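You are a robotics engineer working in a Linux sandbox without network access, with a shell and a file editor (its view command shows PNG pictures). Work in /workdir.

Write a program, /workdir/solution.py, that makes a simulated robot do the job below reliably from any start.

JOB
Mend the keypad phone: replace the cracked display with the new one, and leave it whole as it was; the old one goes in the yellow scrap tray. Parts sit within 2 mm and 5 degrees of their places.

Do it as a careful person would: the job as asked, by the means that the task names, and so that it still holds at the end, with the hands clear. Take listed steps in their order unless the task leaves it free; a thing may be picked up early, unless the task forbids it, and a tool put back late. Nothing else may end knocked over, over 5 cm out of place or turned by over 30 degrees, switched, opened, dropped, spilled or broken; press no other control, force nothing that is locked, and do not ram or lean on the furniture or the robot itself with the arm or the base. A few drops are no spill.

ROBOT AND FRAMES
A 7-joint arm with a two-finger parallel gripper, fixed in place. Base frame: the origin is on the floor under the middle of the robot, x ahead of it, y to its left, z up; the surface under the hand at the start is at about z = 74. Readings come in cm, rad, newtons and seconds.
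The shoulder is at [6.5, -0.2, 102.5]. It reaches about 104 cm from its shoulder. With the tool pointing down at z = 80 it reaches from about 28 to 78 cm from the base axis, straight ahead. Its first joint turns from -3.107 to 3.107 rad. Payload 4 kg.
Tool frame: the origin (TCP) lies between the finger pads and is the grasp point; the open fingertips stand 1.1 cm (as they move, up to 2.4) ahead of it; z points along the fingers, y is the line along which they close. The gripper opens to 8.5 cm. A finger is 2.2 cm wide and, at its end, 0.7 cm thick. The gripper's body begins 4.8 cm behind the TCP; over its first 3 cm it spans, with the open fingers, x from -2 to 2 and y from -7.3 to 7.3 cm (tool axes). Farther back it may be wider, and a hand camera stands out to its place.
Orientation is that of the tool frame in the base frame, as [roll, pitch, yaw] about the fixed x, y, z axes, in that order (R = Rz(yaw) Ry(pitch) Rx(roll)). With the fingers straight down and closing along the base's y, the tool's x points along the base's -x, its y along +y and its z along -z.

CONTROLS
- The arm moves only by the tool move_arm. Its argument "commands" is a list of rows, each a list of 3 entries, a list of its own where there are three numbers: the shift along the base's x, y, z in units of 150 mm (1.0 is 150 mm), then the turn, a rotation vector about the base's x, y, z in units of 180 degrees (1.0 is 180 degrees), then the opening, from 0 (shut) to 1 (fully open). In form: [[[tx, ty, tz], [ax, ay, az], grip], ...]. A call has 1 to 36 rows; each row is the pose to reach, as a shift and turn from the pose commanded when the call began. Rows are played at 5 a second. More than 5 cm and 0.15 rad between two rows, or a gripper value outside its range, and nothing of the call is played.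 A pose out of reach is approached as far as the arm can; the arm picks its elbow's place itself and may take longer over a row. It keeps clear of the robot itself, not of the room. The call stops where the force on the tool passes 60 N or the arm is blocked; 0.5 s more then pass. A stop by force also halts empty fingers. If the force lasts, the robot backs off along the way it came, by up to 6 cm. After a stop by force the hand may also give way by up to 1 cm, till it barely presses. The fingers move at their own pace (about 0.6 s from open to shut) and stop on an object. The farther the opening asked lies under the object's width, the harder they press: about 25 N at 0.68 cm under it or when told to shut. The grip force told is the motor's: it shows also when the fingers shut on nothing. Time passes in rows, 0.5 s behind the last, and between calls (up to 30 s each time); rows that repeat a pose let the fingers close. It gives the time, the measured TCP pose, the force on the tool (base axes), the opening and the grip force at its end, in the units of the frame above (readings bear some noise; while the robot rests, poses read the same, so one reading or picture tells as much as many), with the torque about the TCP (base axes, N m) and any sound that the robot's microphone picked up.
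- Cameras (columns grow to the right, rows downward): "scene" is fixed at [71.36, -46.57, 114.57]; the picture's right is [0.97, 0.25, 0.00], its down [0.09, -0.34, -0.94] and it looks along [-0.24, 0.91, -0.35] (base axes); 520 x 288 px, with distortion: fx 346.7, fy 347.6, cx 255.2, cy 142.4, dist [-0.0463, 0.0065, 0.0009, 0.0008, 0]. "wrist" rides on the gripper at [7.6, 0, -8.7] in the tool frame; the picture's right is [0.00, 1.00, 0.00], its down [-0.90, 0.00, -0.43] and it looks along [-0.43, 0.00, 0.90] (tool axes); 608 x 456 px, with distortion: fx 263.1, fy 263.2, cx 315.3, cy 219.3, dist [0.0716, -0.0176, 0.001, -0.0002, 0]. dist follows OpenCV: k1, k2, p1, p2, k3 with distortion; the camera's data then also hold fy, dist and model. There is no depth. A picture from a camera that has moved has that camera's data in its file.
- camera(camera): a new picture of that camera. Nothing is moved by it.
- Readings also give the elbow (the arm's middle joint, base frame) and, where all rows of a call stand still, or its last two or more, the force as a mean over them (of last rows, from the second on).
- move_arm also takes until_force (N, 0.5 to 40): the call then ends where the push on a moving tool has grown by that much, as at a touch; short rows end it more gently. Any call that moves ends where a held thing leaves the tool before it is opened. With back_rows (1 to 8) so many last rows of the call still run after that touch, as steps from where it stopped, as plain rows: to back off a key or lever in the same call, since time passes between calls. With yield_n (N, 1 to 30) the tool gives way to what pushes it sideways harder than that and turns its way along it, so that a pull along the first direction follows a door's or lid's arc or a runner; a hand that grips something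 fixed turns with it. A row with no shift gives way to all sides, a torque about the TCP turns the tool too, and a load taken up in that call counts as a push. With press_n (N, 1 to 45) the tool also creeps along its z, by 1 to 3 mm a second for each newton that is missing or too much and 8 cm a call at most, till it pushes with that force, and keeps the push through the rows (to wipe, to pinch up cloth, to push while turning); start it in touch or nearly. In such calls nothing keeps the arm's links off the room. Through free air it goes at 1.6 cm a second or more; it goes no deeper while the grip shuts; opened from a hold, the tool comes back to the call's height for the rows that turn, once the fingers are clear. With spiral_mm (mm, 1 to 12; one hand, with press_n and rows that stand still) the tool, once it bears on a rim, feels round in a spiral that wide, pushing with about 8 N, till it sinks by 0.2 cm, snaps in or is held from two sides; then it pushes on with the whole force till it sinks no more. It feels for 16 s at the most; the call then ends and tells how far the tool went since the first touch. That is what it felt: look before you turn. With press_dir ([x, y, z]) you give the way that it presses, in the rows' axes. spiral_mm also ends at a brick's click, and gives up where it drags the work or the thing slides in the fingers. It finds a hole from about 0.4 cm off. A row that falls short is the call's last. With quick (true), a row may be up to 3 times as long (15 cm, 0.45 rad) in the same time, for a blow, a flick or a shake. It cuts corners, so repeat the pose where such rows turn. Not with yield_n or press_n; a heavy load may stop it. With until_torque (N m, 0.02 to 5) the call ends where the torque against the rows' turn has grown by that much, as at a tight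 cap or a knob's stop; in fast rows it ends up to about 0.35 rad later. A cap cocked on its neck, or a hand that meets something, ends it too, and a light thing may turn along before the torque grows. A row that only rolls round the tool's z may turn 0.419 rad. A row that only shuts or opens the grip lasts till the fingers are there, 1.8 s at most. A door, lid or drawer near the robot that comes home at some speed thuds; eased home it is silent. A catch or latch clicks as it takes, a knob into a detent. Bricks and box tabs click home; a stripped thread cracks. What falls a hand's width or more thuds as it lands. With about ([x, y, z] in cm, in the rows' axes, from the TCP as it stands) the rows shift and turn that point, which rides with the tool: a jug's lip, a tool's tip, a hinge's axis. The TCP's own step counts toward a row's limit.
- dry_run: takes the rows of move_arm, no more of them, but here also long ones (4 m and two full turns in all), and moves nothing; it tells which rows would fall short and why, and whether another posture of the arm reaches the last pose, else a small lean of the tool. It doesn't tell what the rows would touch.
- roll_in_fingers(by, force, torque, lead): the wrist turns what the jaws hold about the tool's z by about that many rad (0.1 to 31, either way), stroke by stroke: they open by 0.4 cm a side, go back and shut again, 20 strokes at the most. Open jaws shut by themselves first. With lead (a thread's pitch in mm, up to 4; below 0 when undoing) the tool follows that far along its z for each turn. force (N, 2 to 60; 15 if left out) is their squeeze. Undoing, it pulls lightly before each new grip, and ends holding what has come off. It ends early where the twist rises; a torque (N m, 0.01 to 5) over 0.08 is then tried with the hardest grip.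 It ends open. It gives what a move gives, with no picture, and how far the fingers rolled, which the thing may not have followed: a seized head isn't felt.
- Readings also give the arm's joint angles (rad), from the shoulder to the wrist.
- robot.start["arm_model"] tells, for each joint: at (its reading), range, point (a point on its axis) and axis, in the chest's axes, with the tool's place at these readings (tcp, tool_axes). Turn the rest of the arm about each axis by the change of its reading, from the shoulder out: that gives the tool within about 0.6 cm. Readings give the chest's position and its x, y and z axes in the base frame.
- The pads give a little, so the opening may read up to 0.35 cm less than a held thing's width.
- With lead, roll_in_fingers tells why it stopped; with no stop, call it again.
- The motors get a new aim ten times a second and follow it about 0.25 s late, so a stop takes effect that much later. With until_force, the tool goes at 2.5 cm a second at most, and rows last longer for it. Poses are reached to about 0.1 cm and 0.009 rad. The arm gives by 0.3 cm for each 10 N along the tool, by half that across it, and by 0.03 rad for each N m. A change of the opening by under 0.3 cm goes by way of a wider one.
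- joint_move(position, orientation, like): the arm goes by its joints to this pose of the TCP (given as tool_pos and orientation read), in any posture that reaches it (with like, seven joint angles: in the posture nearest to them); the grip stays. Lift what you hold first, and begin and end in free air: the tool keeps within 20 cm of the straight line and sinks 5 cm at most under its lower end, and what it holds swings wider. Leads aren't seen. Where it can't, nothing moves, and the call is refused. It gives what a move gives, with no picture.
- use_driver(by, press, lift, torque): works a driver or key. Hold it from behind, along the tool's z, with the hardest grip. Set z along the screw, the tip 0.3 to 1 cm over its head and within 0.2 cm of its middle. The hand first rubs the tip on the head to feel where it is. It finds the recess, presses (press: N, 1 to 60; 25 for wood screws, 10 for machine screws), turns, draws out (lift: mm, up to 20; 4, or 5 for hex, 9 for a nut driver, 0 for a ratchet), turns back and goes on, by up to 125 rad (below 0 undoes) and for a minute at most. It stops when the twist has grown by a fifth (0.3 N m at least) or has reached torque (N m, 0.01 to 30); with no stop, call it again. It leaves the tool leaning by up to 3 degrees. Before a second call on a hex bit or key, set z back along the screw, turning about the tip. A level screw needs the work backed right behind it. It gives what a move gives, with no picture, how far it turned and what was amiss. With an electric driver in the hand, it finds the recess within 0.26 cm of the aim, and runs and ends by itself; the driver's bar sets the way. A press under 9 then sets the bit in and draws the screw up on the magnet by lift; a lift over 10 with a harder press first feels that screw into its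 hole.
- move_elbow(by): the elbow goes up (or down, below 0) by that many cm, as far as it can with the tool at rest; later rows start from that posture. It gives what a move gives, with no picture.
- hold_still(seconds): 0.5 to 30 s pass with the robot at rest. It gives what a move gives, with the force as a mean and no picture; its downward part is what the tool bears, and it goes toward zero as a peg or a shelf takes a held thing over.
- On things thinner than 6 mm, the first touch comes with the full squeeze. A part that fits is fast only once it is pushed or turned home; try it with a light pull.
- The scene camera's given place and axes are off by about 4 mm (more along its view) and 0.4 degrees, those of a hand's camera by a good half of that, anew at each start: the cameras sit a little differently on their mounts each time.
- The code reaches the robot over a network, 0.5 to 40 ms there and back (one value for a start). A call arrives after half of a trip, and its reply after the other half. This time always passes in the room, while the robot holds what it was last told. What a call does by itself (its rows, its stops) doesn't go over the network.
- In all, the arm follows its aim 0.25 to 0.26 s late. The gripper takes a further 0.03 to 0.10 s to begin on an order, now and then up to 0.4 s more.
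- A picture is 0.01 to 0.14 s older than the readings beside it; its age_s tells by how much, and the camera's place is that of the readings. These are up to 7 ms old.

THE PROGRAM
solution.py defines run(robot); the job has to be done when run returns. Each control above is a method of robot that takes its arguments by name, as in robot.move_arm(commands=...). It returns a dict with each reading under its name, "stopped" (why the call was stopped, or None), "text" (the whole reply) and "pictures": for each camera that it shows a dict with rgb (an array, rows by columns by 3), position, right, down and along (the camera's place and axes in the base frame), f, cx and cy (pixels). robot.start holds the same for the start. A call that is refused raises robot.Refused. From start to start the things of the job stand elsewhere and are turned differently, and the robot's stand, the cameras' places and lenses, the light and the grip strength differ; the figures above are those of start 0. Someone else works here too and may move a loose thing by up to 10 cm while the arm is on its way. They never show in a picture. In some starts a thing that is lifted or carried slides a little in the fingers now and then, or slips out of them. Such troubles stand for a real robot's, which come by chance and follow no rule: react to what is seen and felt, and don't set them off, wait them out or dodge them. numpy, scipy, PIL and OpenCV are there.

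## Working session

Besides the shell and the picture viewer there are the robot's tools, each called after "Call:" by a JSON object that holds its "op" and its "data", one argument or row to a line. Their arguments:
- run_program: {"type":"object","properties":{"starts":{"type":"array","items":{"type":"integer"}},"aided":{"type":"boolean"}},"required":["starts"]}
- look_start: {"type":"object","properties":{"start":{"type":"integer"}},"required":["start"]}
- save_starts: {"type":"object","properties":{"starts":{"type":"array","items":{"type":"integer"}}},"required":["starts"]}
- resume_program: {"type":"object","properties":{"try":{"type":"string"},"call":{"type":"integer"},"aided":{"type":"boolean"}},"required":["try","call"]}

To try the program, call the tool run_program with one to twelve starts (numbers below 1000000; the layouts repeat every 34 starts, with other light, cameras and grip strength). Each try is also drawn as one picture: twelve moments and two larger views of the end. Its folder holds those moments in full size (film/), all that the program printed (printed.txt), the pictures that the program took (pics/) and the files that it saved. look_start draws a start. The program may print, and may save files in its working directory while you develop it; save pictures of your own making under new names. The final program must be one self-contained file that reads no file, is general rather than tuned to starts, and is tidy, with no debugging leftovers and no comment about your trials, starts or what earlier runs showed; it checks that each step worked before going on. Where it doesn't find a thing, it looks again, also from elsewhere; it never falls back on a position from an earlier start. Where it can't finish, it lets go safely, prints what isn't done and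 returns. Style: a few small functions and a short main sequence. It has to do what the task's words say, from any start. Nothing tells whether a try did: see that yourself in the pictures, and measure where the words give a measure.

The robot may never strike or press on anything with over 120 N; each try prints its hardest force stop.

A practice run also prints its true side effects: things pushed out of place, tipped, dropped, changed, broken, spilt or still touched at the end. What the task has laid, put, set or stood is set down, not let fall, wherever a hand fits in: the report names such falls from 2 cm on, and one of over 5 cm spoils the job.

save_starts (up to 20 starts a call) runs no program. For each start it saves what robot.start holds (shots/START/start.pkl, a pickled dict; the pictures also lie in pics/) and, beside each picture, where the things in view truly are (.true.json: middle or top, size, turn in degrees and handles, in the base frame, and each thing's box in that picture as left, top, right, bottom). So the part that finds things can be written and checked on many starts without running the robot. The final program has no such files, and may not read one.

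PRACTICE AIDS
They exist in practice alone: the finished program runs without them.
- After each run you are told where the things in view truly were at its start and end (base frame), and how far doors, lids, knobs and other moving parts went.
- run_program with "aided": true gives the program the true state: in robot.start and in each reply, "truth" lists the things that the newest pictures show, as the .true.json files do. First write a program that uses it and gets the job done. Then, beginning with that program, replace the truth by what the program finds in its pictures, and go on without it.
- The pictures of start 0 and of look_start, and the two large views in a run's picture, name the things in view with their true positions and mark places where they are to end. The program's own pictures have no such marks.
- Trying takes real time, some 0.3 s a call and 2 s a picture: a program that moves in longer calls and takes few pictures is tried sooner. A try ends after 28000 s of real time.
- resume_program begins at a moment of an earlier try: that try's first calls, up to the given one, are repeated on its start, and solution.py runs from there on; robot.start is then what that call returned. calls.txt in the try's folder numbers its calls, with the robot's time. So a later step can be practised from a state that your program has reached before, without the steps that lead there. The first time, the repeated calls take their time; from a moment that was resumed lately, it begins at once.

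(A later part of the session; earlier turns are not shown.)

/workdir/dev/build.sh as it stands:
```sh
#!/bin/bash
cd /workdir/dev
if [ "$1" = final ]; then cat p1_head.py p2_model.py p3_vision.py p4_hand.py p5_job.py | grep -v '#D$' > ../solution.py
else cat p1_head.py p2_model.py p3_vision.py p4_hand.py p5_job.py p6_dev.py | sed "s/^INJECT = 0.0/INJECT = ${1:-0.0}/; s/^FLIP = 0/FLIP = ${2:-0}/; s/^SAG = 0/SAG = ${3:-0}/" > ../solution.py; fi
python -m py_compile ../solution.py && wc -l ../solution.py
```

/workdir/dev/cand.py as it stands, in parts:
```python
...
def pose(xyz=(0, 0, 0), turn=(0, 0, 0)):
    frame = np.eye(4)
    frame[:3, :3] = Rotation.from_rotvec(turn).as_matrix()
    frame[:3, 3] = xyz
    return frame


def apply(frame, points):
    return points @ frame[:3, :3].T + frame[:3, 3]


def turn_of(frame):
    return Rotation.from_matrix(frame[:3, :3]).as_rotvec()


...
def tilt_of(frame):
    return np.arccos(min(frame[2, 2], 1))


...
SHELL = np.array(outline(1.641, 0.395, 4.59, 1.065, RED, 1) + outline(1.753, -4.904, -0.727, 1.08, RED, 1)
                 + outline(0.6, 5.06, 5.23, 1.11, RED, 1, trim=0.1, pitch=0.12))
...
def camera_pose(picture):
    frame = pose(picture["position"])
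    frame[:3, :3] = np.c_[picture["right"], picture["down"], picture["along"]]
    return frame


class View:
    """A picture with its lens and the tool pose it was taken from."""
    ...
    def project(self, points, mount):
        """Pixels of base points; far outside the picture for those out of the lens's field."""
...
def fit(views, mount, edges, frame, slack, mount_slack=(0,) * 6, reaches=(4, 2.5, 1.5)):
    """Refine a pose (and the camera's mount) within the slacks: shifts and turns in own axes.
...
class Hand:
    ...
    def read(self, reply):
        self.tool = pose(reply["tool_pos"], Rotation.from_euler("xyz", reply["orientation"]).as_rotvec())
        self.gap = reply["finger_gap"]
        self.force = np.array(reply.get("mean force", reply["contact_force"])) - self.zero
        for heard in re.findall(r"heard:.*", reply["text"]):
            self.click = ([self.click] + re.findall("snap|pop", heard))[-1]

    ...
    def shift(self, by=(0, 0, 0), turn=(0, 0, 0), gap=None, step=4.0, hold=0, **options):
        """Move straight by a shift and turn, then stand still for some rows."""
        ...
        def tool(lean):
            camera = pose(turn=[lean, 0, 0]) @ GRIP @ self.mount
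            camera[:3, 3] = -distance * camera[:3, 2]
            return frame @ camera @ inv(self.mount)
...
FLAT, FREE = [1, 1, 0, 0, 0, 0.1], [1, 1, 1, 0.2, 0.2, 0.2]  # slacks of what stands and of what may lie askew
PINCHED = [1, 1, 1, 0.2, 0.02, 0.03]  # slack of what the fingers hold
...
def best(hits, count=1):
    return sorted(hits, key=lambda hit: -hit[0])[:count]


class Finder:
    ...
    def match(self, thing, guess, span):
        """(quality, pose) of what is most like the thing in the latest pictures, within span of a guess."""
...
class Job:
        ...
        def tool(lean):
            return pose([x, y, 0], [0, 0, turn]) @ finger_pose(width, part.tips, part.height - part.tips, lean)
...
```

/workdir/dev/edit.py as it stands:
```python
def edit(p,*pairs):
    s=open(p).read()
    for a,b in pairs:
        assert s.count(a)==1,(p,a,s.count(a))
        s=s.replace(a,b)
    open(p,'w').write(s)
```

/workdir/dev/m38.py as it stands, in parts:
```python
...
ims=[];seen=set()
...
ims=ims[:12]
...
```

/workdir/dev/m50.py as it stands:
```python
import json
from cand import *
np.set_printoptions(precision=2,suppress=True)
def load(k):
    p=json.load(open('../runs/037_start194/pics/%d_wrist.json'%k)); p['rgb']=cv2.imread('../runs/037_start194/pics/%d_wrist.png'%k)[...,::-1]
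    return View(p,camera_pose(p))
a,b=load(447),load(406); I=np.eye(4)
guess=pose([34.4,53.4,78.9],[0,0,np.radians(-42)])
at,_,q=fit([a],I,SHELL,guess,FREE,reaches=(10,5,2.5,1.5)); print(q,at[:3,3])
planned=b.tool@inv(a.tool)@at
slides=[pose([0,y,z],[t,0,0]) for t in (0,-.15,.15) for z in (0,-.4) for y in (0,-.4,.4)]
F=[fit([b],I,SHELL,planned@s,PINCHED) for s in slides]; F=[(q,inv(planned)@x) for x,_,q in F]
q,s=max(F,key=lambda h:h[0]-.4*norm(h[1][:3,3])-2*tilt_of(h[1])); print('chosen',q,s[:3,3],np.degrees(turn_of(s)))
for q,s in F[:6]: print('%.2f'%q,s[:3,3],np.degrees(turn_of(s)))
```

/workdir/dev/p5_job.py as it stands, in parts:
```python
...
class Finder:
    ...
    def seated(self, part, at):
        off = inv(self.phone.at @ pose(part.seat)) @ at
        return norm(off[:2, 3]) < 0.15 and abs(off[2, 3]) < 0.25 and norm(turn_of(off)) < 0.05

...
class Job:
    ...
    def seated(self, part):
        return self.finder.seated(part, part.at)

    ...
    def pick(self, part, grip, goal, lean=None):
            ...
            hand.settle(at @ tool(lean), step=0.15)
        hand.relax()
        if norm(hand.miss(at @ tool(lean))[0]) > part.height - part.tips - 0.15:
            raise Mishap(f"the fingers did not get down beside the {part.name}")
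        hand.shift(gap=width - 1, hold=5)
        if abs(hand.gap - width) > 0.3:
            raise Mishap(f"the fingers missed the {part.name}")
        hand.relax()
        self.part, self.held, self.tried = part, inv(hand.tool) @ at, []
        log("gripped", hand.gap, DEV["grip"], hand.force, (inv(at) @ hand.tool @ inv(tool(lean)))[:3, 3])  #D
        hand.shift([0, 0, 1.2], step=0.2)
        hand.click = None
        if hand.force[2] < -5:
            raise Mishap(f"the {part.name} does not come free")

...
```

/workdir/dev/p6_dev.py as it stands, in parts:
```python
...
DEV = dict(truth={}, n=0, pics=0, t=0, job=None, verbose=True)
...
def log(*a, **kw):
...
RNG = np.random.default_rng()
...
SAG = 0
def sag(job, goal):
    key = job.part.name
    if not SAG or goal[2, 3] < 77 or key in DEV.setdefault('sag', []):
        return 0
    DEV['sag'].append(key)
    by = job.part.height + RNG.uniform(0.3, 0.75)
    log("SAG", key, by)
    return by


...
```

```bash
cd /workdir/dev && python - <<'E'
s=open('m50.py').read()
s=s.replace("at,_,q=fit([a],I,SHELL,guess,FREE,reaches=(10,5,2.5,1.5)); print(q,at[:3,3])",
"q,at=best((f[2],f[0]) for f in (fit([a],I,SHELL,guess@pose([x,y,z]),[1,1,1,.005,.02,.03]) for x in (-.2,0,.2) for y in (-.3,0,.3) for z in (-.2,.2)))[0]; print(q,at[:3,3],np.degrees(turn_of(at)))")
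s=s.replace("for q,s in F[:6]","for q,s in best(F,8)")
s+='''
print('wide')
F=[fit([b],I,SHELL,planned@pose([0,y,z]),PINCHED) for z in (0,-.4,-.8) for y in (-.4,0,.4)]; F=[(q,inv(planned)@x) for x,_,q in F]
for q,s in best(F,4): print('%.2f'%q,s[:3,3],np.degrees(turn_of(s)))
'''
open('m50.py','w').write(s)
E
python m50.py
```

```text
0.4213541666666667 [34.6  53.41 79.24] [  0.07  -1.12 -41.94]
chosen 0.578125 [ 0.24 -0.09 -0.52] [-5.41  1.83 -1.25]
0.58 [ 0.24 -0.09 -0.52] [-5.41  1.83 -1.25]
0.48 [ 0.23  0.57 -0.2 ] [ 8.11 -0.61  0.91]
0.42 [ 0.28 -0.38 -0.6 ] [ 3.25 -0.37  0.19]
0.41 [ 0.24  0.01 -0.23] [ 8.39 -1.24  0.9 ]
0.32 [ 0.23  0.21 -0.31] [ 0.84  0.58 -0.22]
0.32 [ 0.22  0.21 -0.3 ] [ 0.87  0.62 -0.21]
0.32 [ 0.22  0.21 -0.3 ] [ 0.87  0.63 -0.21]
0.28 [0.15 0.85 0.21] [ 0.93  0.35 -0.23]
wide
0.32 [ 0.23  0.21 -0.31] [ 0.84  0.58 -0.22]
0.32 [ 0.22  0.21 -0.3 ] [ 0.87  0.62 -0.21]
0.23 [0.27 1.42 0.86] [ 7.3  -2.39  2.01]
0.21 [ 0.04  0.09 -0.75] [ 0.83 -0.84  0.36]
```

```bash
cd /workdir/dev && cat > m51.py <<'E'
import json
from cand import *
np.set_printoptions(precision=2,suppress=True)
def load(k):
    p=json.load(open('../runs/037_start194/pics/%d_wrist.json'%k)); p['rgb']=cv2.imread('../runs/037_start194/pics/%d_wrist.png'%k)[...,::-1]
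    return View(p,camera_pose(p)),p['rgb']
I=np.eye(4); ims=[]; R=[]
for k,guess in ((447,pose([34.4,53.4,78.9],[0,0,np.radians(-42.3)])),(406,pose([36.8,49.5,78.2],[0,0,np.radians(-45)]))):
    v,rgb=load(k)
    F=[fit([v],I,SHELL,guess@pose([x,y,z]),FREE) for x in (-.3,0,.3) for y in (-.8,-.4,0,.4,.8) for z in (-.6,-.3,0,.3)]
    for q,at in best(((f[2],f[0]) for f in F),3): print(k,q,at[:3,3],np.degrees(turn_of(inv(guess)@at)))
    q,at=best((f[2],f[0]) for f in F)[0]; R.append((v,at))
    im=cv2.resize(rgb[120:380,240:400,::-1].copy(),None,fx=3,fy=3,interpolation=cv2.INTER_CUBIC)
    for p in v.project(apply(at,SHELL[:,:3]),I): cv2.circle(im,(int((p[0]-240+.5)*3),int((p[1]-120+.5)*3)),1,(0,255,0),-1)
    ims.append(im)
cv2.imwrite('z1.png',np.hstack(ims))
(a,at),(b,bt)=R
planned=b.tool@inv(a.tool)@at; s=inv(planned)@bt; print('true slide',s[:3,3],np.degrees(turn_of(s)))
slides=[pose([0,y,z],[t,0,0]) for t in (0,-.15,.15) for z in (0,-.4) for y in (0,-.4,.4)]
F=[fit([b],I,SHELL,planned@s,PINCHED) for s in slides]; F=[(q,inv(planned)@x) for x,_,q in F]
q,s=max(F,key=lambda h:h[0]-.4*norm(h[1][:3,3])-2*tilt_of(h[1])); print('chosen',q,s[:3,3],np.degrees(turn_of(s)))
for q,s in best(F,5): print('%.2f'%q,s[:3,3],np.degrees(turn_of(s)))
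E
python m51.py
```

```text
447 0.7766544117647058 [34.85 53.23 79.31] [ 0.9  -0.53 -0.31]
447 0.6171875 [34.55 52.95 78.94] [-7.99 -2.62  1.09]
447 0.46943933823529416 [34.53 53.26 78.42] [ 1.49  6.72 -0.47]
406 0.4966145833333333 [37.33 49.29 78.23] [ 4.23  0.58 -0.27]
406 0.48984375 [37.54 49.6  78.88] [ 8.35 -1.69  1.72]
406 0.4760416666666667 [37.36 49.3  78.29] [ 4.61  0.42 -0.33]
true slide [-0.02  0.16 -0.91] [ 3.58  1.18 -0.39]
chosen 0.7766544117647058 [ 0.01 -0.   -0.88] [-0.28 -0.46  0.27]
0.78 [ 0.01 -0.   -0.88] [-0.29 -0.46  0.28]
0.78 [ 0.01 -0.   -0.88] [-0.29 -0.46  0.28]
0.78 [ 0.01 -0.   -0.88] [-0.28 -0.46  0.27]
0.68 [-0.01 -0.09 -0.84] [-2.97  0.97  0.18]
0.58 [ 0.02  0.01 -0.88] [-0.41 -0.92  0.27]
```

View /workdir/dev/z1.png

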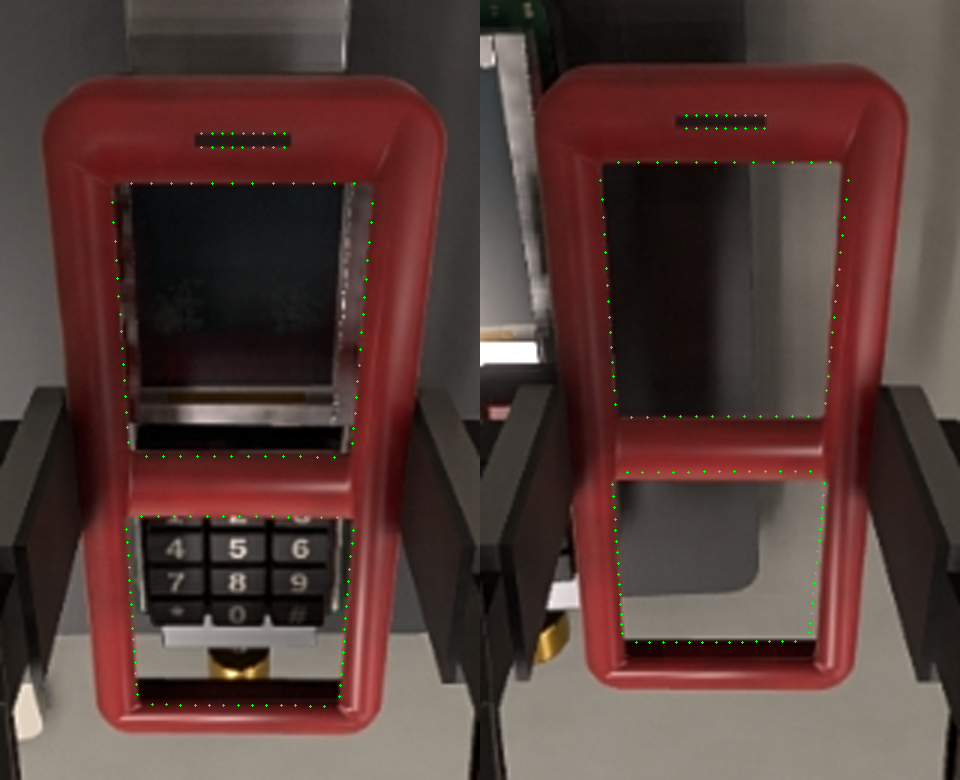

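```bash
cd /workdir/dev && grep -n "self.part, self.held, self.tried" -B3 -A6 p5_job.py && python - <<'E'
from edit import edit
edit('p5_job.py',('''        self.part, self.held, self.tried = part, inv(hand.tool) @ at, []
''','''        self.part, self.held, self.tried = part, inv(hand.tool) @ at, []
        slide_down(self, goal, width)  #D
'''))
edit('p6_dev.py',("    if not SAG or goal","    if SAG != 1 or goal"),('''FLIP = 0
''','''def slide_down(job, goal, width):
    part, hand = job.part, job.hand
    key = part.name, goal[2, 3] > 77
    if SAG != 2 or job.seated(part) or goal[2, 3] < 77 or key in DEV.setdefault('slid', []):
        return
    DEV['slid'].append(key)
    by = (part.height - part.tips) * RNG.uniform(0.5, 0.88)
    log("SLIDE", key, by)
    with suppress(Mishap):
        hand.shift(gap=width + 0.6, hold=4)
    hand.shift([0, 0, by], hold=3)
    hand.shift(gap=width - 1, hold=5)


FLIP = 0
'''))
E
cd .. && bash dev/build.sh 0 0 2
```

```text
248-        if abs(hand.gap - width) > 0.3:
249-            raise Mishap(f"the fingers missed the {part.name}")
250-        hand.relax()
251:        self.part, self.held, self.tried = part, inv(hand.tool) @ at, []
252-        log("gripped", hand.gap, DEV["grip"], hand.force, (inv(at) @ hand.tool @ inv(tool(lean)))[:3, 3])  #D
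253-        hand.shift([0, 0, 1.2], step=0.2)
254-        hand.click = None
255-        if hand.force[2] < -5:
256-            raise Mishap(f"the {part.name} does not come free")
257-
1068 ../solution.py
```

Call:
{"op": "run_program", "data": {
  "starts": [2,9,16,21,27,30],
  "aided": true
}}

```text
start 2: the program ran to its end; ended at 914 s after 462 calls; force stops 0; side effects: none; picture: runs/044_start2/film.png
truly, at the start (base frame, cm): new display middle [26.4, 61.3, 75.5], turned -75.0 degrees; phone keypad middle [38.3, 51.1, 78.1], turned -45.0 degrees; display retainer middle [42.0, 54.7, 77.9], turned -45.0 degrees; red front shell middle [40.3, 53.0, 77.9], turned -45.0 degrees; cracked display middle [42.0, 54.7, 78.0], turned -45.0 degrees; scrap top [67.9, 25.5, 74.4], turned -45.0 degrees; yellow scrap tray middle [67.9, 25.5, 75.2], turned -45.0 degrees; clamped keypad phone middle [40.2, 53.0, 76.0], turned -45.0 degrees; repair leaflet middle [68.4, 56.0, 87.3], turned -46.0 degrees
truly, at the end (base frame, cm): new display middle [26.4, 61.2, 75.5], turned -75.0 degrees; phone keypad middle [38.3, 51.1, 78.1], turned -45.0 degrees; display retainer middle [46.2, 43.6, 74.3], turned -44.0 degrees; red front shell middle [48.8, 34.7, 74.6], turned -45.0 degrees; cracked display middle [67.8, 25.5, 74.6], turned -45.0 degrees; scrap top [67.9, 25.5, 74.4], turned -45.0 degrees; clamped keypad phone middle [40.2, 53.0, 76.0], turned -45.0 degrees; repair leaflet middle [68.4, 56.0, 87.3], turned -46.0 degrees; display rest middle [26.4, 61.3, 74.6], turned -75.0 degrees; yellow scrap tray middle [67.9, 25.5, 75.2], turned -45.0 degrees; purple test plug middle [15.5, 67.0, 74.5], turned 45.0 degrees; blue test plug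 middle [12.5, 65.0, 74.6], turned 45.0 degrees; yellow test plug middle [10.4, 62.2, 74.6], turned 45.0 degrees
Mishap: the new display has moved
Mishap: the new display has moved
Mishap: the new display has moved
Mishap: the fingers did not get down beside the new display
Mishap: the fingers did not get down beside the new display
Mishap: the new display has moved
Mishap: the fingers did not get down beside the new display
Mishap: the fingers did not get down beside the new display
Mishap: the new display has moved
Mishap: the new display has moved
Mishap: the hand was stopped in row 3: the force on the tool changed by as much as was asked
Not done: put in the new display; clip on the retainer; clip on the front shell

start 9: the program ran to its end; ended at 619 s after 453 calls; force stops 0; side effects: none; picture: runs/044_start9/film.png
truly, at the start (base frame, cm): new display middle [34.7, 66.1, 75.5], turned -54.0 degrees; phone keypad middle [41.9, 47.5, 78.1], turned -45.0 degrees; red front shell middle [43.8, 49.5, 77.9], turned -45.0 degrees; cracked display middle [45.5, 51.2, 78.0], turned -45.0 degrees; scrap top [71.4, 21.9, 74.4], turned -45.0 degrees; yellow scrap tray middle [71.4, 21.9, 75.2], turned -45.0 degrees
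truly, at the end (base frame, cm): new display middle [45.6, 51.2, 78.0], turned -45.0 degrees; phone keypad middle [41.8, 47.5, 78.1], turned -45.0 degrees; display retainer middle [45.5, 51.2, 77.9], turned -45.0 degrees; red front shell middle [43.8, 49.5, 77.9], turned -45.0 degrees; cracked display middle [71.2, 22.2, 74.6], turned -45.0 degrees; scrap top [71.5, 22.0, 74.4], turned -45.0 degrees; clamped keypad phone middle [43.8, 49.4, 76.0], turned -45.0 degrees; display rest middle [34.7, 66.1, 74.6], turned -54.0 degrees; repair leaflet middle [70.2, 57.4, 87.3], turned -37.0 degrees; purple test plug middle [19.0, 63.4, 74.5], turned 45.0 degrees; blue test plug middle [16.0, 61.5, 74.6], turned 45.0 degrees; yellow test plug middle [13.9, 58.6, 74.6], turned 45.0 degrees; test speaker middle [20.5, 76.4, 78.5], turned -45.0 degrees; yellow scrap tray middle [71.5, 22.0, 75.2], turned -45.0 degrees
Mishap: the hand was stopped in row 6: the held thing left the tool
The phone is mended.

start 16: the program ran to its end; ended at 618 s after 441 calls; force stops 0; side effects: none; picture: runs/044_start16/film.png
truly, at the start (base frame, cm): new display middle [21.7, 69.5, 75.5], turned -18.0 degrees; phone keypad middle [31.2, 58.1, 78.1], turned -45.0 degrees; red front shell middle [33.2, 60.1, 77.9], turned -45.0 degrees; cracked display middle [34.9, 61.8, 78.0], turned -45.0 degrees; scrap top [60.8, 32.5, 74.4], turned -45.0 degrees; yellow test plug middle [3.3, 69.2, 74.6], turned 45.0 degrees; blue test plug middle [5.4, 72.1, 74.6], turned 45.0 degrees; purple test plug middle [8.4, 74.0, 74.5], turned 45.0 degrees; display rest middle [21.7, 69.5, 74.6], turned -18.0 degrees; clamped keypad phone middle [33.2, 60.0, 76.0], turned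 -45.0 degrees
truly, at the end (base frame, cm): new display middle [35.0, 61.8, 78.0], turned -45.0 degrees; phone keypad middle [31.2, 58.1, 78.1], turned -45.0 degrees; red front shell middle [33.2, 60.1, 77.9], turned -45.0 degrees; cracked display middle [60.9, 32.3, 74.6], turned -45.0 degrees; scrap top [60.8, 32.6, 74.4], turned -45.0 degrees; clamped keypad phone middle [33.1, 60.0, 76.0], turned -45.0 degrees; display rest middle [21.7, 69.5, 74.6], turned -18.0 degrees; repair leaflet middle [60.3, 65.7, 87.3], turned -36.0 degrees; purple test plug middle [8.4, 74.0, 74.5], turned 45.0 degrees; blue test plug middle [5.4, 72.1, 74.6], turned 45.0 degrees; yellow test plug middle [3.3, 69.2, 74.6], turned 45.0 degrees; test speaker middle [9.9, 87.0, 78.5], turned -45.0 degrees; yellow scrap tray middle [60.8, 32.6, 75.2], turned -45.0 degrees
The phone is mended.

start 21: the program ran to its end; ended at 1181 s after 533 calls; force stops 0; side effects: none; picture: runs/044_start21/film.png
truly, at the start (base frame, cm): new display middle [19.8, 65.2, 75.5], turned -34.0 degrees; phone keypad middle [34.8, 61.7, 78.1], turned -45.0 degrees; red front shell middle [36.8, 63.6, 77.9], turned -45.0 degrees; cracked display middle [38.5, 65.3, 78.0], turned -45.0 degrees; scrap top [64.3, 36.1, 74.4], turned -45.0 degrees; yellow scrap tray middle [64.3, 36.1, 75.2], turned -45.0 degrees; clamped keypad phone middle [36.7, 63.6, 76.0], turned -45.0 degrees
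truly, at the end (base frame, cm): new display middle [19.8, 65.2, 75.5], turned -34.0 degrees; phone keypad middle [34.8, 61.7, 78.1], turned -45.0 degrees; display retainer middle [41.7, 53.2, 74.3], turned -45.0 degrees; red front shell middle [45.2, 45.2, 74.6], turned -45.0 degrees; cracked display middle [63.8, 36.4, 74.6], turned -45.0 degrees; scrap top [64.3, 36.1, 74.4], turned -45.0 degrees; clamped keypad phone middle [36.7, 63.6, 76.0], turned -45.0 degrees; repair leaflet middle [63.0, 67.4, 87.3], turned -49.0 degrees; display rest middle [19.8, 65.2, 74.6], turned -34.0 degrees; yellow scrap tray middle [64.3, 36.1, 75.2], turned -45.0 degrees; purple test plug middle [11.9, 77.6, 74.5], turned 45.0 degrees; blue test plug middle [9.0, 75.6, 74.6], turned 45.0 degrees; yellow test plug middle [6.8, 72.8, 74.6], turned 45.0 degrees
Mishap: the new display has moved
Mishap: the new display has moved
Mishap: the new display has moved
Mishap: the hand was stopped in row 5: the force on the tool changed by as much as was asked
Mishap: the hand was stopped in row 2: the force on the tool changed by as much as was asked
Mishap: the hand was stopped in row 10: the force on the tool changed by as much as was asked
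Mishap: the hand was stopped in row 3: the force on the tool changed by as much as was asked
Mishap: the fingers missed the new display
Mishap: the fingers did not get down beside the new display
Mishap: the hand was stopped in row 3: the force on the tool changed by as much as was asked
Mishap: the fingers did not get down beside the new display
Not done: put in the new display; clip on the retainer; clip on the front shell

start 27: the program ran to its end; ended at 1117 s after 519 calls; force stops 0; side effects: none; picture: runs/044_start27/film.png
truly, at the start (base frame, cm): new display middle [31.9, 64.6, 75.5], turned -46.0 degrees; phone keypad middle [38.3, 51.1, 78.1], turned -45.0 degrees; red front shell middle [40.3, 53.0, 77.9], turned -45.0 degrees; cracked display middle [42.0, 54.7, 78.0], turned -45.0 degrees; scrap top [67.9, 25.5, 74.4], turned -45.0 degrees; yellow test plug middle [10.4, 62.2, 74.6], turned 45.0 degrees; blue test plug middle [12.5, 65.0, 74.6], turned 45.0 degrees; purple test plug middle [15.5, 67.0, 74.5], turned 45.0 degrees; display rest middle [31.9, 64.6, 74.6], turned -46.0 degrees; test speaker middle [17.0, 79.9, 78.5], turned -45.0 degrees; clamped keypad phone middle [40.2, 53.0, 76.0], turned -45.0 degrees
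truly, at the end (base frame, cm): new display middle [31.8, 64.6, 75.5], turned -46.0 degrees; phone keypad middle [38.3, 51.1, 78.1], turned -45.0 degrees; display retainer middle [45.7, 42.8, 74.3], turned -44.0 degrees; red front shell middle [48.9, 34.5, 74.6], turned -45.0 degrees; cracked display middle [68.0, 25.5, 74.6], turned -45.0 degrees; scrap top [67.9, 25.5, 74.4], turned -45.0 degrees; clamped keypad phone middle [40.2, 53.0, 76.0], turned -45.0 degrees; repair leaflet middle [63.2, 59.5, 87.3], turned -43.0 degrees; yellow scrap tray middle [67.9, 25.5, 75.2], turned -45.0 degrees; display rest middle [31.9, 64.6, 74.6], turned -46.0 degrees; blue test plug middle [12.5, 65.0, 74.6], turned 45.0 degrees; yellow test plug middle [10.4, 62.2, 74.6], turned 45.0 degrees
Mishap: the new display has moved
Mishap: the new display has moved
Mishap: the new display has moved
Mishap: the new display has moved
Mishap: the new display has moved
Mishap: the hand was stopped in row 4: the force on the tool changed by as much as was asked
Mishap: the new display has moved
Mishap: the hand was stopped in row 4: the force on the tool changed by as much as was asked
Mishap: the fingers did not get down beside the new display
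Mishap: the fingers did not get down beside the new display
Mishap: the new display has moved
Not done: put in the new display; clip on the retainer; clip on the front shell

start 30: the program ran to its end; ended at 1019 s after 482 calls; force stops 0; side effects: none; picture: runs/044_start30/film.png
truly, at the start (base frame, cm): new display middle [25.8, 55.8, 75.5], turned -36.0 degrees; phone keypad middle [34.8, 47.5, 78.1], turned -45.0 degrees; red front shell middle [36.8, 49.5, 77.9], turned -45.0 degrees; cracked display middle [38.5, 51.2, 78.0], turned -45.0 degrees; scrap top [64.3, 21.9, 74.4], turned -45.0 degrees; clamped keypad phone middle [36.7, 49.4, 76.0], turned -45.0 degrees; yellow scrap tray middle [64.3, 21.9, 75.2], turned -45.0 degrees
truly, at the end (base frame, cm): new display middle [26.0, 55.6, 75.5], turned -37.0 degrees; phone keypad middle [34.8, 47.5, 78.1], turned -45.0 degrees; display retainer middle [41.4, 38.7, 74.3], turned -45.0 degrees; red front shell middle [45.0, 31.5, 74.6], turned -46.0 degrees; cracked display middle [64.7, 22.0, 74.6], turned -45.0 degrees; scrap top [64.4, 22.0, 74.4], turned -45.0 degrees; clamped keypad phone middle [36.7, 49.4, 76.0], turned -45.0 degrees; yellow scrap tray middle [64.4, 22.0, 75.2], turned -45.0 degrees; repair leaflet middle [58.6, 59.3, 87.3], turned -46.0 degrees; display rest middle [25.7, 55.8, 74.6], turned -36.0 degrees
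Mishap: the new display has moved
Mishap: the fingers did not get down beside the new display
Mishap: the hand was stopped in row 3: the force on the tool changed by as much as was asked
Mishap: the hand was stopped in row 9: the force on the tool changed by as much as was asked
Mishap: the hand was stopped in row 3: the force on the tool changed by as much as was asked
Mishap: the new display has moved
Mishap: the hand was stopped in row 9: the force on the tool changed by as much as was asked
Mishap: the hand was stopped in row 3: the force on the tool changed by as much as was asked
Mishap: the hand was stopped in row 10: the force on the tool changed by as much as was asked
Mishap: the new display has moved
Mishap: the new display has moved
Not done: put in the new display; clip on the retainer; clip on the front shell
```

```bash
cd /workdir && bash dev/build.sh final && for s in 2 27; do echo == $s; grep -n SLIDE runs/044_start$s/log.txt; awk '/SLIDE/{f=1} f' runs/044_start$s/log.txt | grep -v "sight phone" | cut -c1-185 | head -34; done
```

```text
899 ../solution.py
== 2
53:#165 SLIDE ('new display', np.True_) 0.28
#165 SLIDE ('new display', np.True_) 0.28
#168 gripped 2.59 0.10 [ 0.48 -0.12  3.06] [-0.08  0.06  0.49]
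#173 stays phone 0.73 rel [ 0. -0.  0.] [0. 0. 0.] ERR [ 0.06  0.1  -0.02] yaw -0.2 tilt 0
#173 held new display 0.11 [-0.08 -0.35 -0.26] [-1.   0.3  0.8] rel [-0.1   1.96  4.72] [-1.1  0.1  0.9] ERR [15.51  6.07  3.39] yaw 30.7 tilt 0
#173 REGRIP
#190 sight new display 17 88 0.40 rel [ 9.47 -2.64  2.33] [-4.1  2.2 90.2] ERR [25.07  1.46  1.  ] yaw 120.0 tilt 0
#196 sight new display 17 88 0.58 rel [10.46 -3.5  -0.39] [ 3.5 23.4  0.5] ERR [26.06  0.61 -1.71] yaw 31.1 tilt 0
#202 sight new display 27 114 0.69 rel [11.33 -3.46 -0.29] [ 7.3 14.4  1.9] ERR [26.93  0.65 -1.61] yaw 32.6 tilt 0
#208 sight new display 17 88 0.67 rel [11.43 -3.46 -0.17] [7.7 6.8 1.3] ERR [27.03  0.65 -1.49] yaw 31.6 tilt 0
#208 OFF new display [11.43 -5.86 -3.99] [7.75 6.75 1.33]
#208 pick new display lean 0.00 grip 2
#213 stays new display 0.08 0.28 rel [11.64 -3.57 -0.21] [ 7.4  7.2 -5.1] ERR [27.24  0.53 -1.53] yaw 25.1 tilt 0
#213 MISHAP the new display has moved
#228 sight new display 17 88 0.67 rel [11.57 -3.54 -0.36] [  5.2 -23.4  -0.5] ERR [27.17  0.59 -1.68] yaw 28.2 tilt 0
#228 sight new display 17 88 0.67 rel [11.57 -3.54 -0.35] [  5.1 -23.4  -0.4] ERR [27.17  0.59 -1.67] yaw 28.2 tilt 0
#228 OFF new display [11.57 -5.94 -4.17] [  5.06 -23.39  -0.45]
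#228 pick new display lean 0.00 grip 7
#238 stays new display 0.24 0.26 rel [11.43 -3.56 -0.42] [  4.3 -23.5   3.2] ERR [27.02  0.56 -1.74] yaw 32.2 tilt 0
#238 MISHAP the new display has moved
#253 sight new display 17 88 0.65 rel [11.57 -3.37 -0.36] [  4.  -22.2  -0.5] ERR [27.17  0.73 -1.69] yaw 28.4 tilt 0
#253 sight new display 17 88 0.64 rel [11.49 -3.38 -0.05] [  5.3 -16.2  -1.3] ERR [27.09  0.72 -1.38] yaw 27.7 tilt 0
#253 OFF new display [11.49 -5.78 -3.87] [  5.34 -16.16  -1.3 ]
#253 pick new display lean 0.00 grip 8
#260 stays new display 0.11 0.26 rel [11.63 -3.41 -0.01] [  5.4 -16.1  -2. ] ERR [27.24  0.69 -1.34] yaw 26.9 tilt 0
#260 MISHAP the new display has moved
#275 sight new display 17 88 0.60 rel [11.62 -3.3  -0.28] [  3.5 -23.1  -0.5] ERR [27.21  0.81 -1.61] yaw 28.5 tilt 0
#275 sight new display 17 88 0.60 rel [11.62 -3.3  -0.28] [  3.5 -23.1  -0.5] ERR [27.21  0.81 -1.61] yaw 28.5 tilt 0
#281 sight new display 27 88 0.59 rel [11.47 -3.26 -0.07] [  7.2 -15.6   0.3] ERR [27.06  0.85 -1.39] yaw 29.0 tilt 0
#287 sight new display 17 88 0.71 rel [10.57 -3.25 -0.24] [ 4.2 19.1  1.2] ERR [26.16  0.87 -1.57] yaw 31.7 tilt 0
#287 OFF new display [10.57 -5.65 -4.06] [ 4.17 19.08  1.17]
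#287 pick new display lean 0.00 grip 5
   #289 MOVED display retainer [45.5, 42.6, 74.3] [45.7, 42.8, 74.3] -45.0 -45.0 0
#292 stays new display 0.14 0.35 rel [10.58 -3.22 -0.24] [ 4.6 19.   3.6] ERR [26.16  0.89 -1.57] yaw 34.3 tilt 0
   #293 ["stopped in row 5: the force on the tool changed by as much as was asked; the commanded pose now lies on the row's line, as far along as the tool got"]
== 27
53:#163 SLIDE ('new display', np.True_) 0.32
#163 SLIDE ('new display', np.True_) 0.32
#166 gripped 2.55 0.00 [-0.12  0.06  1.99] [-0.06  0.01  0.52]
#171 stays phone 0.72 rel [-0.   -0.01  0.  ] [ 0.   0.  -0.1] ERR [ 0.04  0.08 -0.01] yaw -0.2 tilt 0
#171 held new display 0.17 [ 0.12  0.08 -0.36] [-3.5 -0.7  1.4] rel [0.13 2.41 4.48] [-3.5 -0.6  1.2] ERR [14.32  0.27  3.17] yaw 2.1 tilt 0
#171 REGRIP
#188 sight new display 17 88 0.40 rel [11.02 -0.28  4.98] [ -6.8  -0.9 -90.5] ERR [25.2  -2.41  3.67] yaw -89.7 tilt 0
#194 sight new display 17 88 0.60 rel [11.61 -3.55 -0.23] [  3.4 -14.7   1.1] ERR [25.79 -5.69 -1.54] yaw 1.5 tilt 0
#200 sight new display 27 114 0.72 rel [11.64 -3.48  0.02] [  6.3 -18.7  -0.8] ERR [25.82 -5.61 -1.29] yaw -1.1 tilt 0
#206 sight new display 17 140 0.75 rel [11.57 -3.47 -0.19] [7.5 6.4 1.9] ERR [25.75 -5.6  -1.51] yaw 3.2 tilt 0
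#206 OFF new display [11.57 -5.87 -4.01] [7.51 6.4  1.92]
#206 pick new display lean 0.00 grip 2
#212 stays new display 0.03 0.26 rel [11.54 -3.6  -0.21] [7.5 6.4 1.6] ERR [25.72 -5.73 -1.52] yaw 2.9 tilt 0
#212 MISHAP the new display has moved
#227 sight new display 17 88 0.57 rel [11.58 -3.47 -0.18] [  5.4 -14.2  -0.1] ERR [25.78 -5.6  -1.49] yaw 0.0 tilt 0
#227 sight new display 17 88 0.57 rel [11.58 -3.47 -0.18] [  5.4 -14.2  -0.1] ERR [25.78 -5.6  -1.49] yaw 0.0 tilt 0
#234 sight new display 27 88 0.61 rel [11.64 -3.43 -0.09] [  7.9 -17.4  -1. ] ERR [25.85 -5.56 -1.41] yaw -1.4 tilt 0
#240 sight new display 17 88 0.72 rel [11.56 -3.47 -0.18] [8.7 5.6 1.1] ERR [25.76 -5.6  -1.5 ] yaw 2.4 tilt 0
#240 OFF new display [11.56 -5.87 -4.  ] [8.72 5.6  1.1 ]
#240 pick new display lean 0.00 grip 0
#249 stays new display 0.06 0.22 rel [11.41 -3.55 -0.18] [8.7 5.6 1. ] ERR [25.62 -5.67 -1.49] yaw 2.3 tilt 0
#249 MISHAP the new display has moved
#264 sight new display 17 88 0.57 rel [11.55 -3.53 -0.13] [  2.9 -14.8  -0.6] ERR [25.74 -5.65 -1.44] yaw -0.2 tilt 0
#264 sight new display 17 88 0.63 rel [10.62 -3.51 -0.27] [ 3.4 19.   0.2] ERR [24.81 -5.63 -1.58] yaw 1.6 tilt 0
#264 OFF new display [10.62 -5.91 -4.09] [ 3.41 18.97  0.18]
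#264 pick new display lean 0.00 grip 5
#271 stays new display 0.16 0.25 rel [10.69 -3.6  -0.3 ] [ 3.9 18.9  3.1] ERR [24.87 -5.72 -1.61] yaw 4.8 tilt 0
#271 MISHAP the new display has moved
#286 sight new display 17 88 0.57 rel [10.62 -3.37 -0.13] [ 2.3 18.5  0.7] ERR [24.82 -5.51 -1.44] yaw 1.9 tilt 0
#286 sight new display 17 88 0.57 rel [10.62 -3.37 -0.12] [ 2.2 18.6  0.7] ERR [24.82 -5.51 -1.44] yaw 1.9 tilt 0
#292 sight new display 27 88 0.55 rel [10.57 -3.24  2.37] [-7.2 44.1 -1.8] ERR [24.77 -5.38  1.05] yaw -5.1 tilt 0
#298 sight new display 17 88 0.63 rel [11.08 -2.91  0.19] [15.4 10.5 91. ] ERR [25.29 -5.04 -1.12] yaw 92.1 tilt 0
#298 OFF new display [11.08 -5.31 -3.63] [15.39 10.54 91.01]
#298 pick new display lean 0.00 grip 8
#304 stays new display 0.06 0.19 rel [11.04 -3.02  0.2 ] [15.1 10.8 88.9] ERR [25.24 -5.16 -1.11] yaw 90.0 tilt 0
```

```bash
cd /workdir && cat > dev/m52.py <<'E'
import glob,re,numpy as np,collections
np.set_printoptions(precision=2,suppress=True,linewidth=200)
A=lambda s:np.array(s.split(),float)
D=collections.defaultdict(list)
for f in sorted(glob.glob('runs/0[234]*/log.txt')):
    seen=set()
    for l in open(f):
        m=re.match(r'#(\d+) sight (retainer|new display|cracked display|front shell) (\d+) \d+ (\S+) rel \[(.*?)\] \[(.*?)\] ERR \[(.*?)\] yaw (\S+) tilt (\d+)',l)
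        if not m or m[3]!='17' or (m[1],m[2]) in seen: continue
        seen.add((m[1],m[2]))
        q,rel,err,tilt=float(m[4]),A(m[5]),A(m[7]),int(m[9])
        if q<=0.62: continue
        kind='false' if np.linalg.norm(err[:2])>2.5 else 'off' if np.linalg.norm(err[:2])>0.4 else 'down' if tilt>90 else 'lean' if tilt>5 else 'phone' if np.linalg.norm(rel[:2])<4 else 'bench'
        D[m[2].split()[-1],kind].append((q,f.split('/')[1],m[1]))
for k in sorted(D):
    q=np.array([x[0] for x in D[k]]); print(k,len(q),np.percentile(q,[0,2,10,50,90,100]), sorted({x[1] for x in D[k]}) if k[1]=='false' else '')
E
python dev/m52.py; for s in 9 16; do echo == $s; grep -E "SLIDE|held |lowered|REGRIP|MISHAP|pressed" runs/044_start$s/log.txt | cut -c1-175; done
```

```text
('display', 'bench') 187 [0.63 0.75 0.98 1.   1.   1.  ] 
('display', 'down') 56 [0.98 1.   1.   1.   1.   1.  ] 
('display', 'false') 44 [0.63 0.63 0.63 0.67 0.74 0.8 ] ['044_start2', '044_start21', '044_start27', '044_start30']
('display', 'phone') 73 [0.98 0.98 0.98 1.   1.   1.  ] 
('retainer', 'bench') 116 [0.91 0.93 0.95 0.98 1.   1.  ] 
('retainer', 'down') 25 [0.7  0.73 0.83 0.91 0.96 0.98] 
('retainer', 'off') 6 [0.64 0.64 0.65 0.7  0.77 0.77] 
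('retainer', 'phone') 72 [0.74 0.77 0.8  0.92 0.97 0.99] 
('shell', 'bench') 82 [0.94 1.   1.   1.   1.   1.  ] 
('shell', 'lean') 2 [1. 1. 1. 1. 1. 1.] 
('shell', 'phone') 72 [0.9  0.91 0.92 0.94 0.95 0.99] 
== 9
#38 pressed -0.02 [1.41 1.05 2.36] None
#183 SLIDE ('new display', np.True_) 0.28
#191 held new display 1.00 [ 0.04 -0.03 -0.16] [ 0.1 -0.3 -0.2] rel [0.1  2.59 4.82] [ 0.2 -0.2 -0.5] ERR [ 0.06 -0.   -0.  ] yaw -0.7 tilt 0
#202 lowered 0.17 [-2.24 -1.72  4.56] None [ 0.06 -0.03 -0.17]
#233 SLIDE ('retainer', np.True_) 0.38
#241 held retainer 0.54 [ 0.09  0.08 -0.83] [ 3.8  0.6 -0.9] rel [0.02 2.54 4.44] [ 3.8  0.6 -0.6] ERR [-11.14   6.5    4.41] yaw -0.8 tilt 0
#241 REGRIP
#281 held retainer 0.87 [ 0.07 -0.08 -0.05] [-0.2  0.5 -0.1] rel [0.03 2.22 5.2 ] [-0.2  0.5  0.2] ERR [-0.03 -0.08 -0.12] yaw 0.0 tilt 0
#299 lowered -0.01 [-0.94 -2.14  7.98] snap [0.04 0.   0.01]
#338 pressed -0.01 [-1.13 -1.34 13.34] snap
#363 SLIDE ('front shell', np.True_) 0.82
   #366 ['stopped in row 6: the held thing left the tool; the commanded pose is now the measured one']
#366 MISHAP the hand was stopped in row 6: the held thing left the tool
#396 held front shell 0.85 [ 0.   -0.04 -0.  ] [ 0.8 -0.8 -0.1] rel [-0.04 -0.03  5.87] [ 0.9 -0.5 -0.1] ERR [-0.02  0.01  0.04] yaw -0.3 tilt 0
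#412 lowered 0.01 [-0.29 -1.29  7.1 ] snap [ 0.03  0.01 -0.01]
#451 pressed -0.03 [-1.39 -1.59 12.83] snap
== 16
#37 pressed 0.01 [ 0.35 -0.45  2.54] None
#159 SLIDE ('new display', np.True_) 0.25
#167 held new display 1.00 [ 0.02 -0.02 -0.23] [ 0.1 -0.4 -0.3] rel [-0.16  2.22  4.73] [ 0.1 -0.3 -0.1] ERR [-0.01 -0.02 -0.06] yaw -0.3 tilt 0
#179 lowered -0.07 [-1.06 -1.65  4.53] None [0.01 0.03 0.07]
#212 SLIDE ('retainer', np.True_) 0.43
#220 held retainer 0.57 [-0.02  0.16 -0.8 ] [ 3.9  0.3 -0.6] rel [-0.    2.57  4.48] [ 4.   0.4 -0.5] ERR [-10.76   6.65   4.48] yaw -0.7 tilt 0
#220 REGRIP
#258 held retainer 0.70 [ 0.02 -0.14 -0.1 ] [-1.   0.5 -0.5] rel [0.02 2.24 5.24] [-0.9  0.6 -0.5] ERR [-0.02 -0.08 -0.15] yaw -0.7 tilt 0
#270 lowered 0.00 [-1.26  0.25  7.13] snap [ 0.04 -0.02 -0.  ]
#311 pressed -0.04 [-0.06 -0.15 13.06] snap
#333 SLIDE ('front shell', np.True_) 0.79
#341 held front shell 0.25 [-0.09  0.54 -0.26] [0.5 0.3 0.5] rel [-0.03  0.5   5.48] [0.5 0.3 0.4] ERR [-18.42   7.55   5.49] yaw 0.3 tilt 0
#341 REGRIP
#377 held front shell 0.89 [ 0.04 -0.01  0.02] [ 0.7 -1.2 -0.2] rel [ 0.06 -0.06  5.66] [ 0.9 -1.1 -0.3] ERR [0.   0.05 0.07] yaw -0.5 tilt 0
#399 lowered -0.00 [-0.75 -2.07  7.37] snap [0.02 0.01 0.  ]
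#439 pressed -0.08 [ 0.15 -0.53 12.  ] snap
```

```bash
cd /workdir && cat > dev/m53.py <<'E'
import glob,re,numpy as np
np.set_printoptions(precision=2,suppress=True,linewidth=200)
A=lambda s:np.array(s.split(),float)
for f in sorted(glob.glob('runs/0[1234]*/log.txt')):
    L=[m for l in open(f) if (m:=re.match(r'#(\d+) sight (new display|cracked display) (\d+) \d+ (\S+) rel \[(.*?)\] \[(.*?)\] ERR \[(.*?)\] yaw (\S+) tilt (\d+)',l))]
    for i,m in enumerate(L):
        q,rel,err,tilt=float(m[4]),A(m[5]),A(m[7]),int(m[9])
        nxt=L[i+1] if i+1<len(L) else None
        last=nxt is None or nxt[2]!=m[2] or int(nxt[1])-int(m[1])>9
        if m[3]=='17' and last and np.linalg.norm(err[:2])<2.5 and (q<0.93 or 5<tilt<175):
            print(f.split('/')[1],m[1],m[2],q,rel,A(m[6]),'err',err,'tilt',tilt)
E
python dev/m53.py
```

```text
014_start8 160 new display 0.92 [-16.43  -8.23   1.4 ] [  0.    0.  -10.9] err [0.06 0.04 0.07] tilt 0
014_start8 182 new display 1.0 [-18.21  -7.63   1.12] [  1.1 -14.3 -27.4] err [0.03 0.03 0.6 ] tilt 14
015_start10 172 new display 0.9 [-17.7   -9.78   1.31] [0.  0.  3.5] err [0.06 0.03 0.  ] tilt 0
015_start13 160 cracked display 0.8 [21.71  0.61  0.45] [ 0.1 13.3 -2.7] err [-0.02 -0.01  0.42] tilt 13
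015_start16 141 cracked display 0.83 [39.18 -0.02  0.42] [0.  0.  0.5] err [ 0.02 -0.03 -0.01] tilt 0
015_start17 167 new display 0.91 [-14.17   1.59   1.28] [ 0.   0.  35.7] err [ 0.    0.02 -0.05] tilt 0
015_start19 159 new display 0.89 [-16.97  -5.1    1.25] [ 0.   0.  22.9] err [ 0.04  0.01 -0.07] tilt 0
015_start21 133 cracked display 0.81 [38.91  0.02  0.43] [0.  0.  0.3] err [-0.05  0.04  0.01] tilt 0
015_start9 172 new display 0.89 [-18.21   5.3    1.29] [ 0.   0.  -8.6] err [-0.01  0.07 -0.03] tilt 0
016_start20 223 new display 0.86 [-16.57  -5.32   1.32] [ 0.   0.  28.6] err [ 0.03  0.06 -0.02] tilt 0
016_start20 263 new display 1.0 [-7.72  0.76  0.82] [ -4.1 -14.7  35.3] err [-0.02  0.05  0.78] tilt 15
016_start26 180 new display 0.78 [-16.35   5.89   1.3 ] [  0.    0.  -34.4] err [ 0.03  0.03 -0.02] tilt 0
017_start32 165 new display 0.8 [-15.01 -10.22   1.27] [  0.    0.  -16.6] err [ 0.02 -0.02 -0.05] tilt 0
017_start34 110 cracked display 0.7 [0.01 2.44 3.87] [0.  0.  0.2] err [-0.    0.1   0.04] tilt 0
017_start36 159 new display 0.73 [-15.63  -3.98   1.25] [  0.    0.  -30.1] err [ 0.02  0.02 -0.08] tilt 0
017_start39 165 new display 0.92 [-16.18  -9.67   1.31] [  0.    0.  -33.2] err [-0.02  0.01 -0.02] tilt 0
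018_start40 222 new display 0.69 [-20.4    3.5    1.35] [ 0.   0.  13.3] err [-0.05  0.02  0.02] tilt 0
018_start41 153 new display 0.88 [-16.53  -3.07   1.31] [ 0.   0.  12.3] err [-0.03  0.1  -0.01] tilt 0
018_start43 120 cracked display 0.89 [0.01 2.43 3.87] [ 0.   0.  -0.1] err [0.01 0.06 0.05] tilt 0
018_start43 237 new display 0.84 [-18.19   5.37   1.33] [ 0.   0.  -8.7] err [-0.02  0.08  0.  ] tilt 0
018_start47 218 new display 0.92 [-14.83  -2.53   1.29] [ 0.  0. 35.] err [-0.06  0.01 -0.01] tilt 0
019_start49 51 new display 0.88 [-16.59   3.85   1.33] [  0.    0.  -22.5] err [0.02 0.07 0.  ] tilt 0
019_start50 200 new display 0.83 [-14.8   -1.49   1.26] [ 0.   0.  27.5] err [-0.02  0.06 -0.05] tilt 0
019_start51 170 new display 0.9 [-14.15   1.59   1.29] [ 0.   0.  35.8] err [ 0.01 -0.02 -0.03] tilt 0
019_start51 205 new display 1.0 [-6.17  1.84  0.83] [  0.8 -30.3   3.1] err [ 0.15 -0.01  0.82] tilt 29
019_start51 239 new display 0.73 [-7.89  3.32  0.2 ] [-5.1  5.7  2.1] err [-0.   -0.05  0.19] tilt 6
019_start53 207 new display 0.69 [-16.98  -5.07   1.35] [ 0.  0. 23.] err [0.02 0.02 0.04] tilt 0
019_start54 176 new display 0.88 [-16.55  -5.36   1.25] [ 0.   0.  28.8] err [ 0.03  0.07 -0.08] tilt 0
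028_start68 289 new display 1.0 [6.99 1.36 0.72] [-15.3  15.5 -90.3] err [-0.06 -0.01  0.68] tilt 161
043_start5 52 new display 0.71 [-16.16  -9.83   1.16] [  0.    0.  -32.9] err [-0.04 -0.13 -0.16] tilt 0
```

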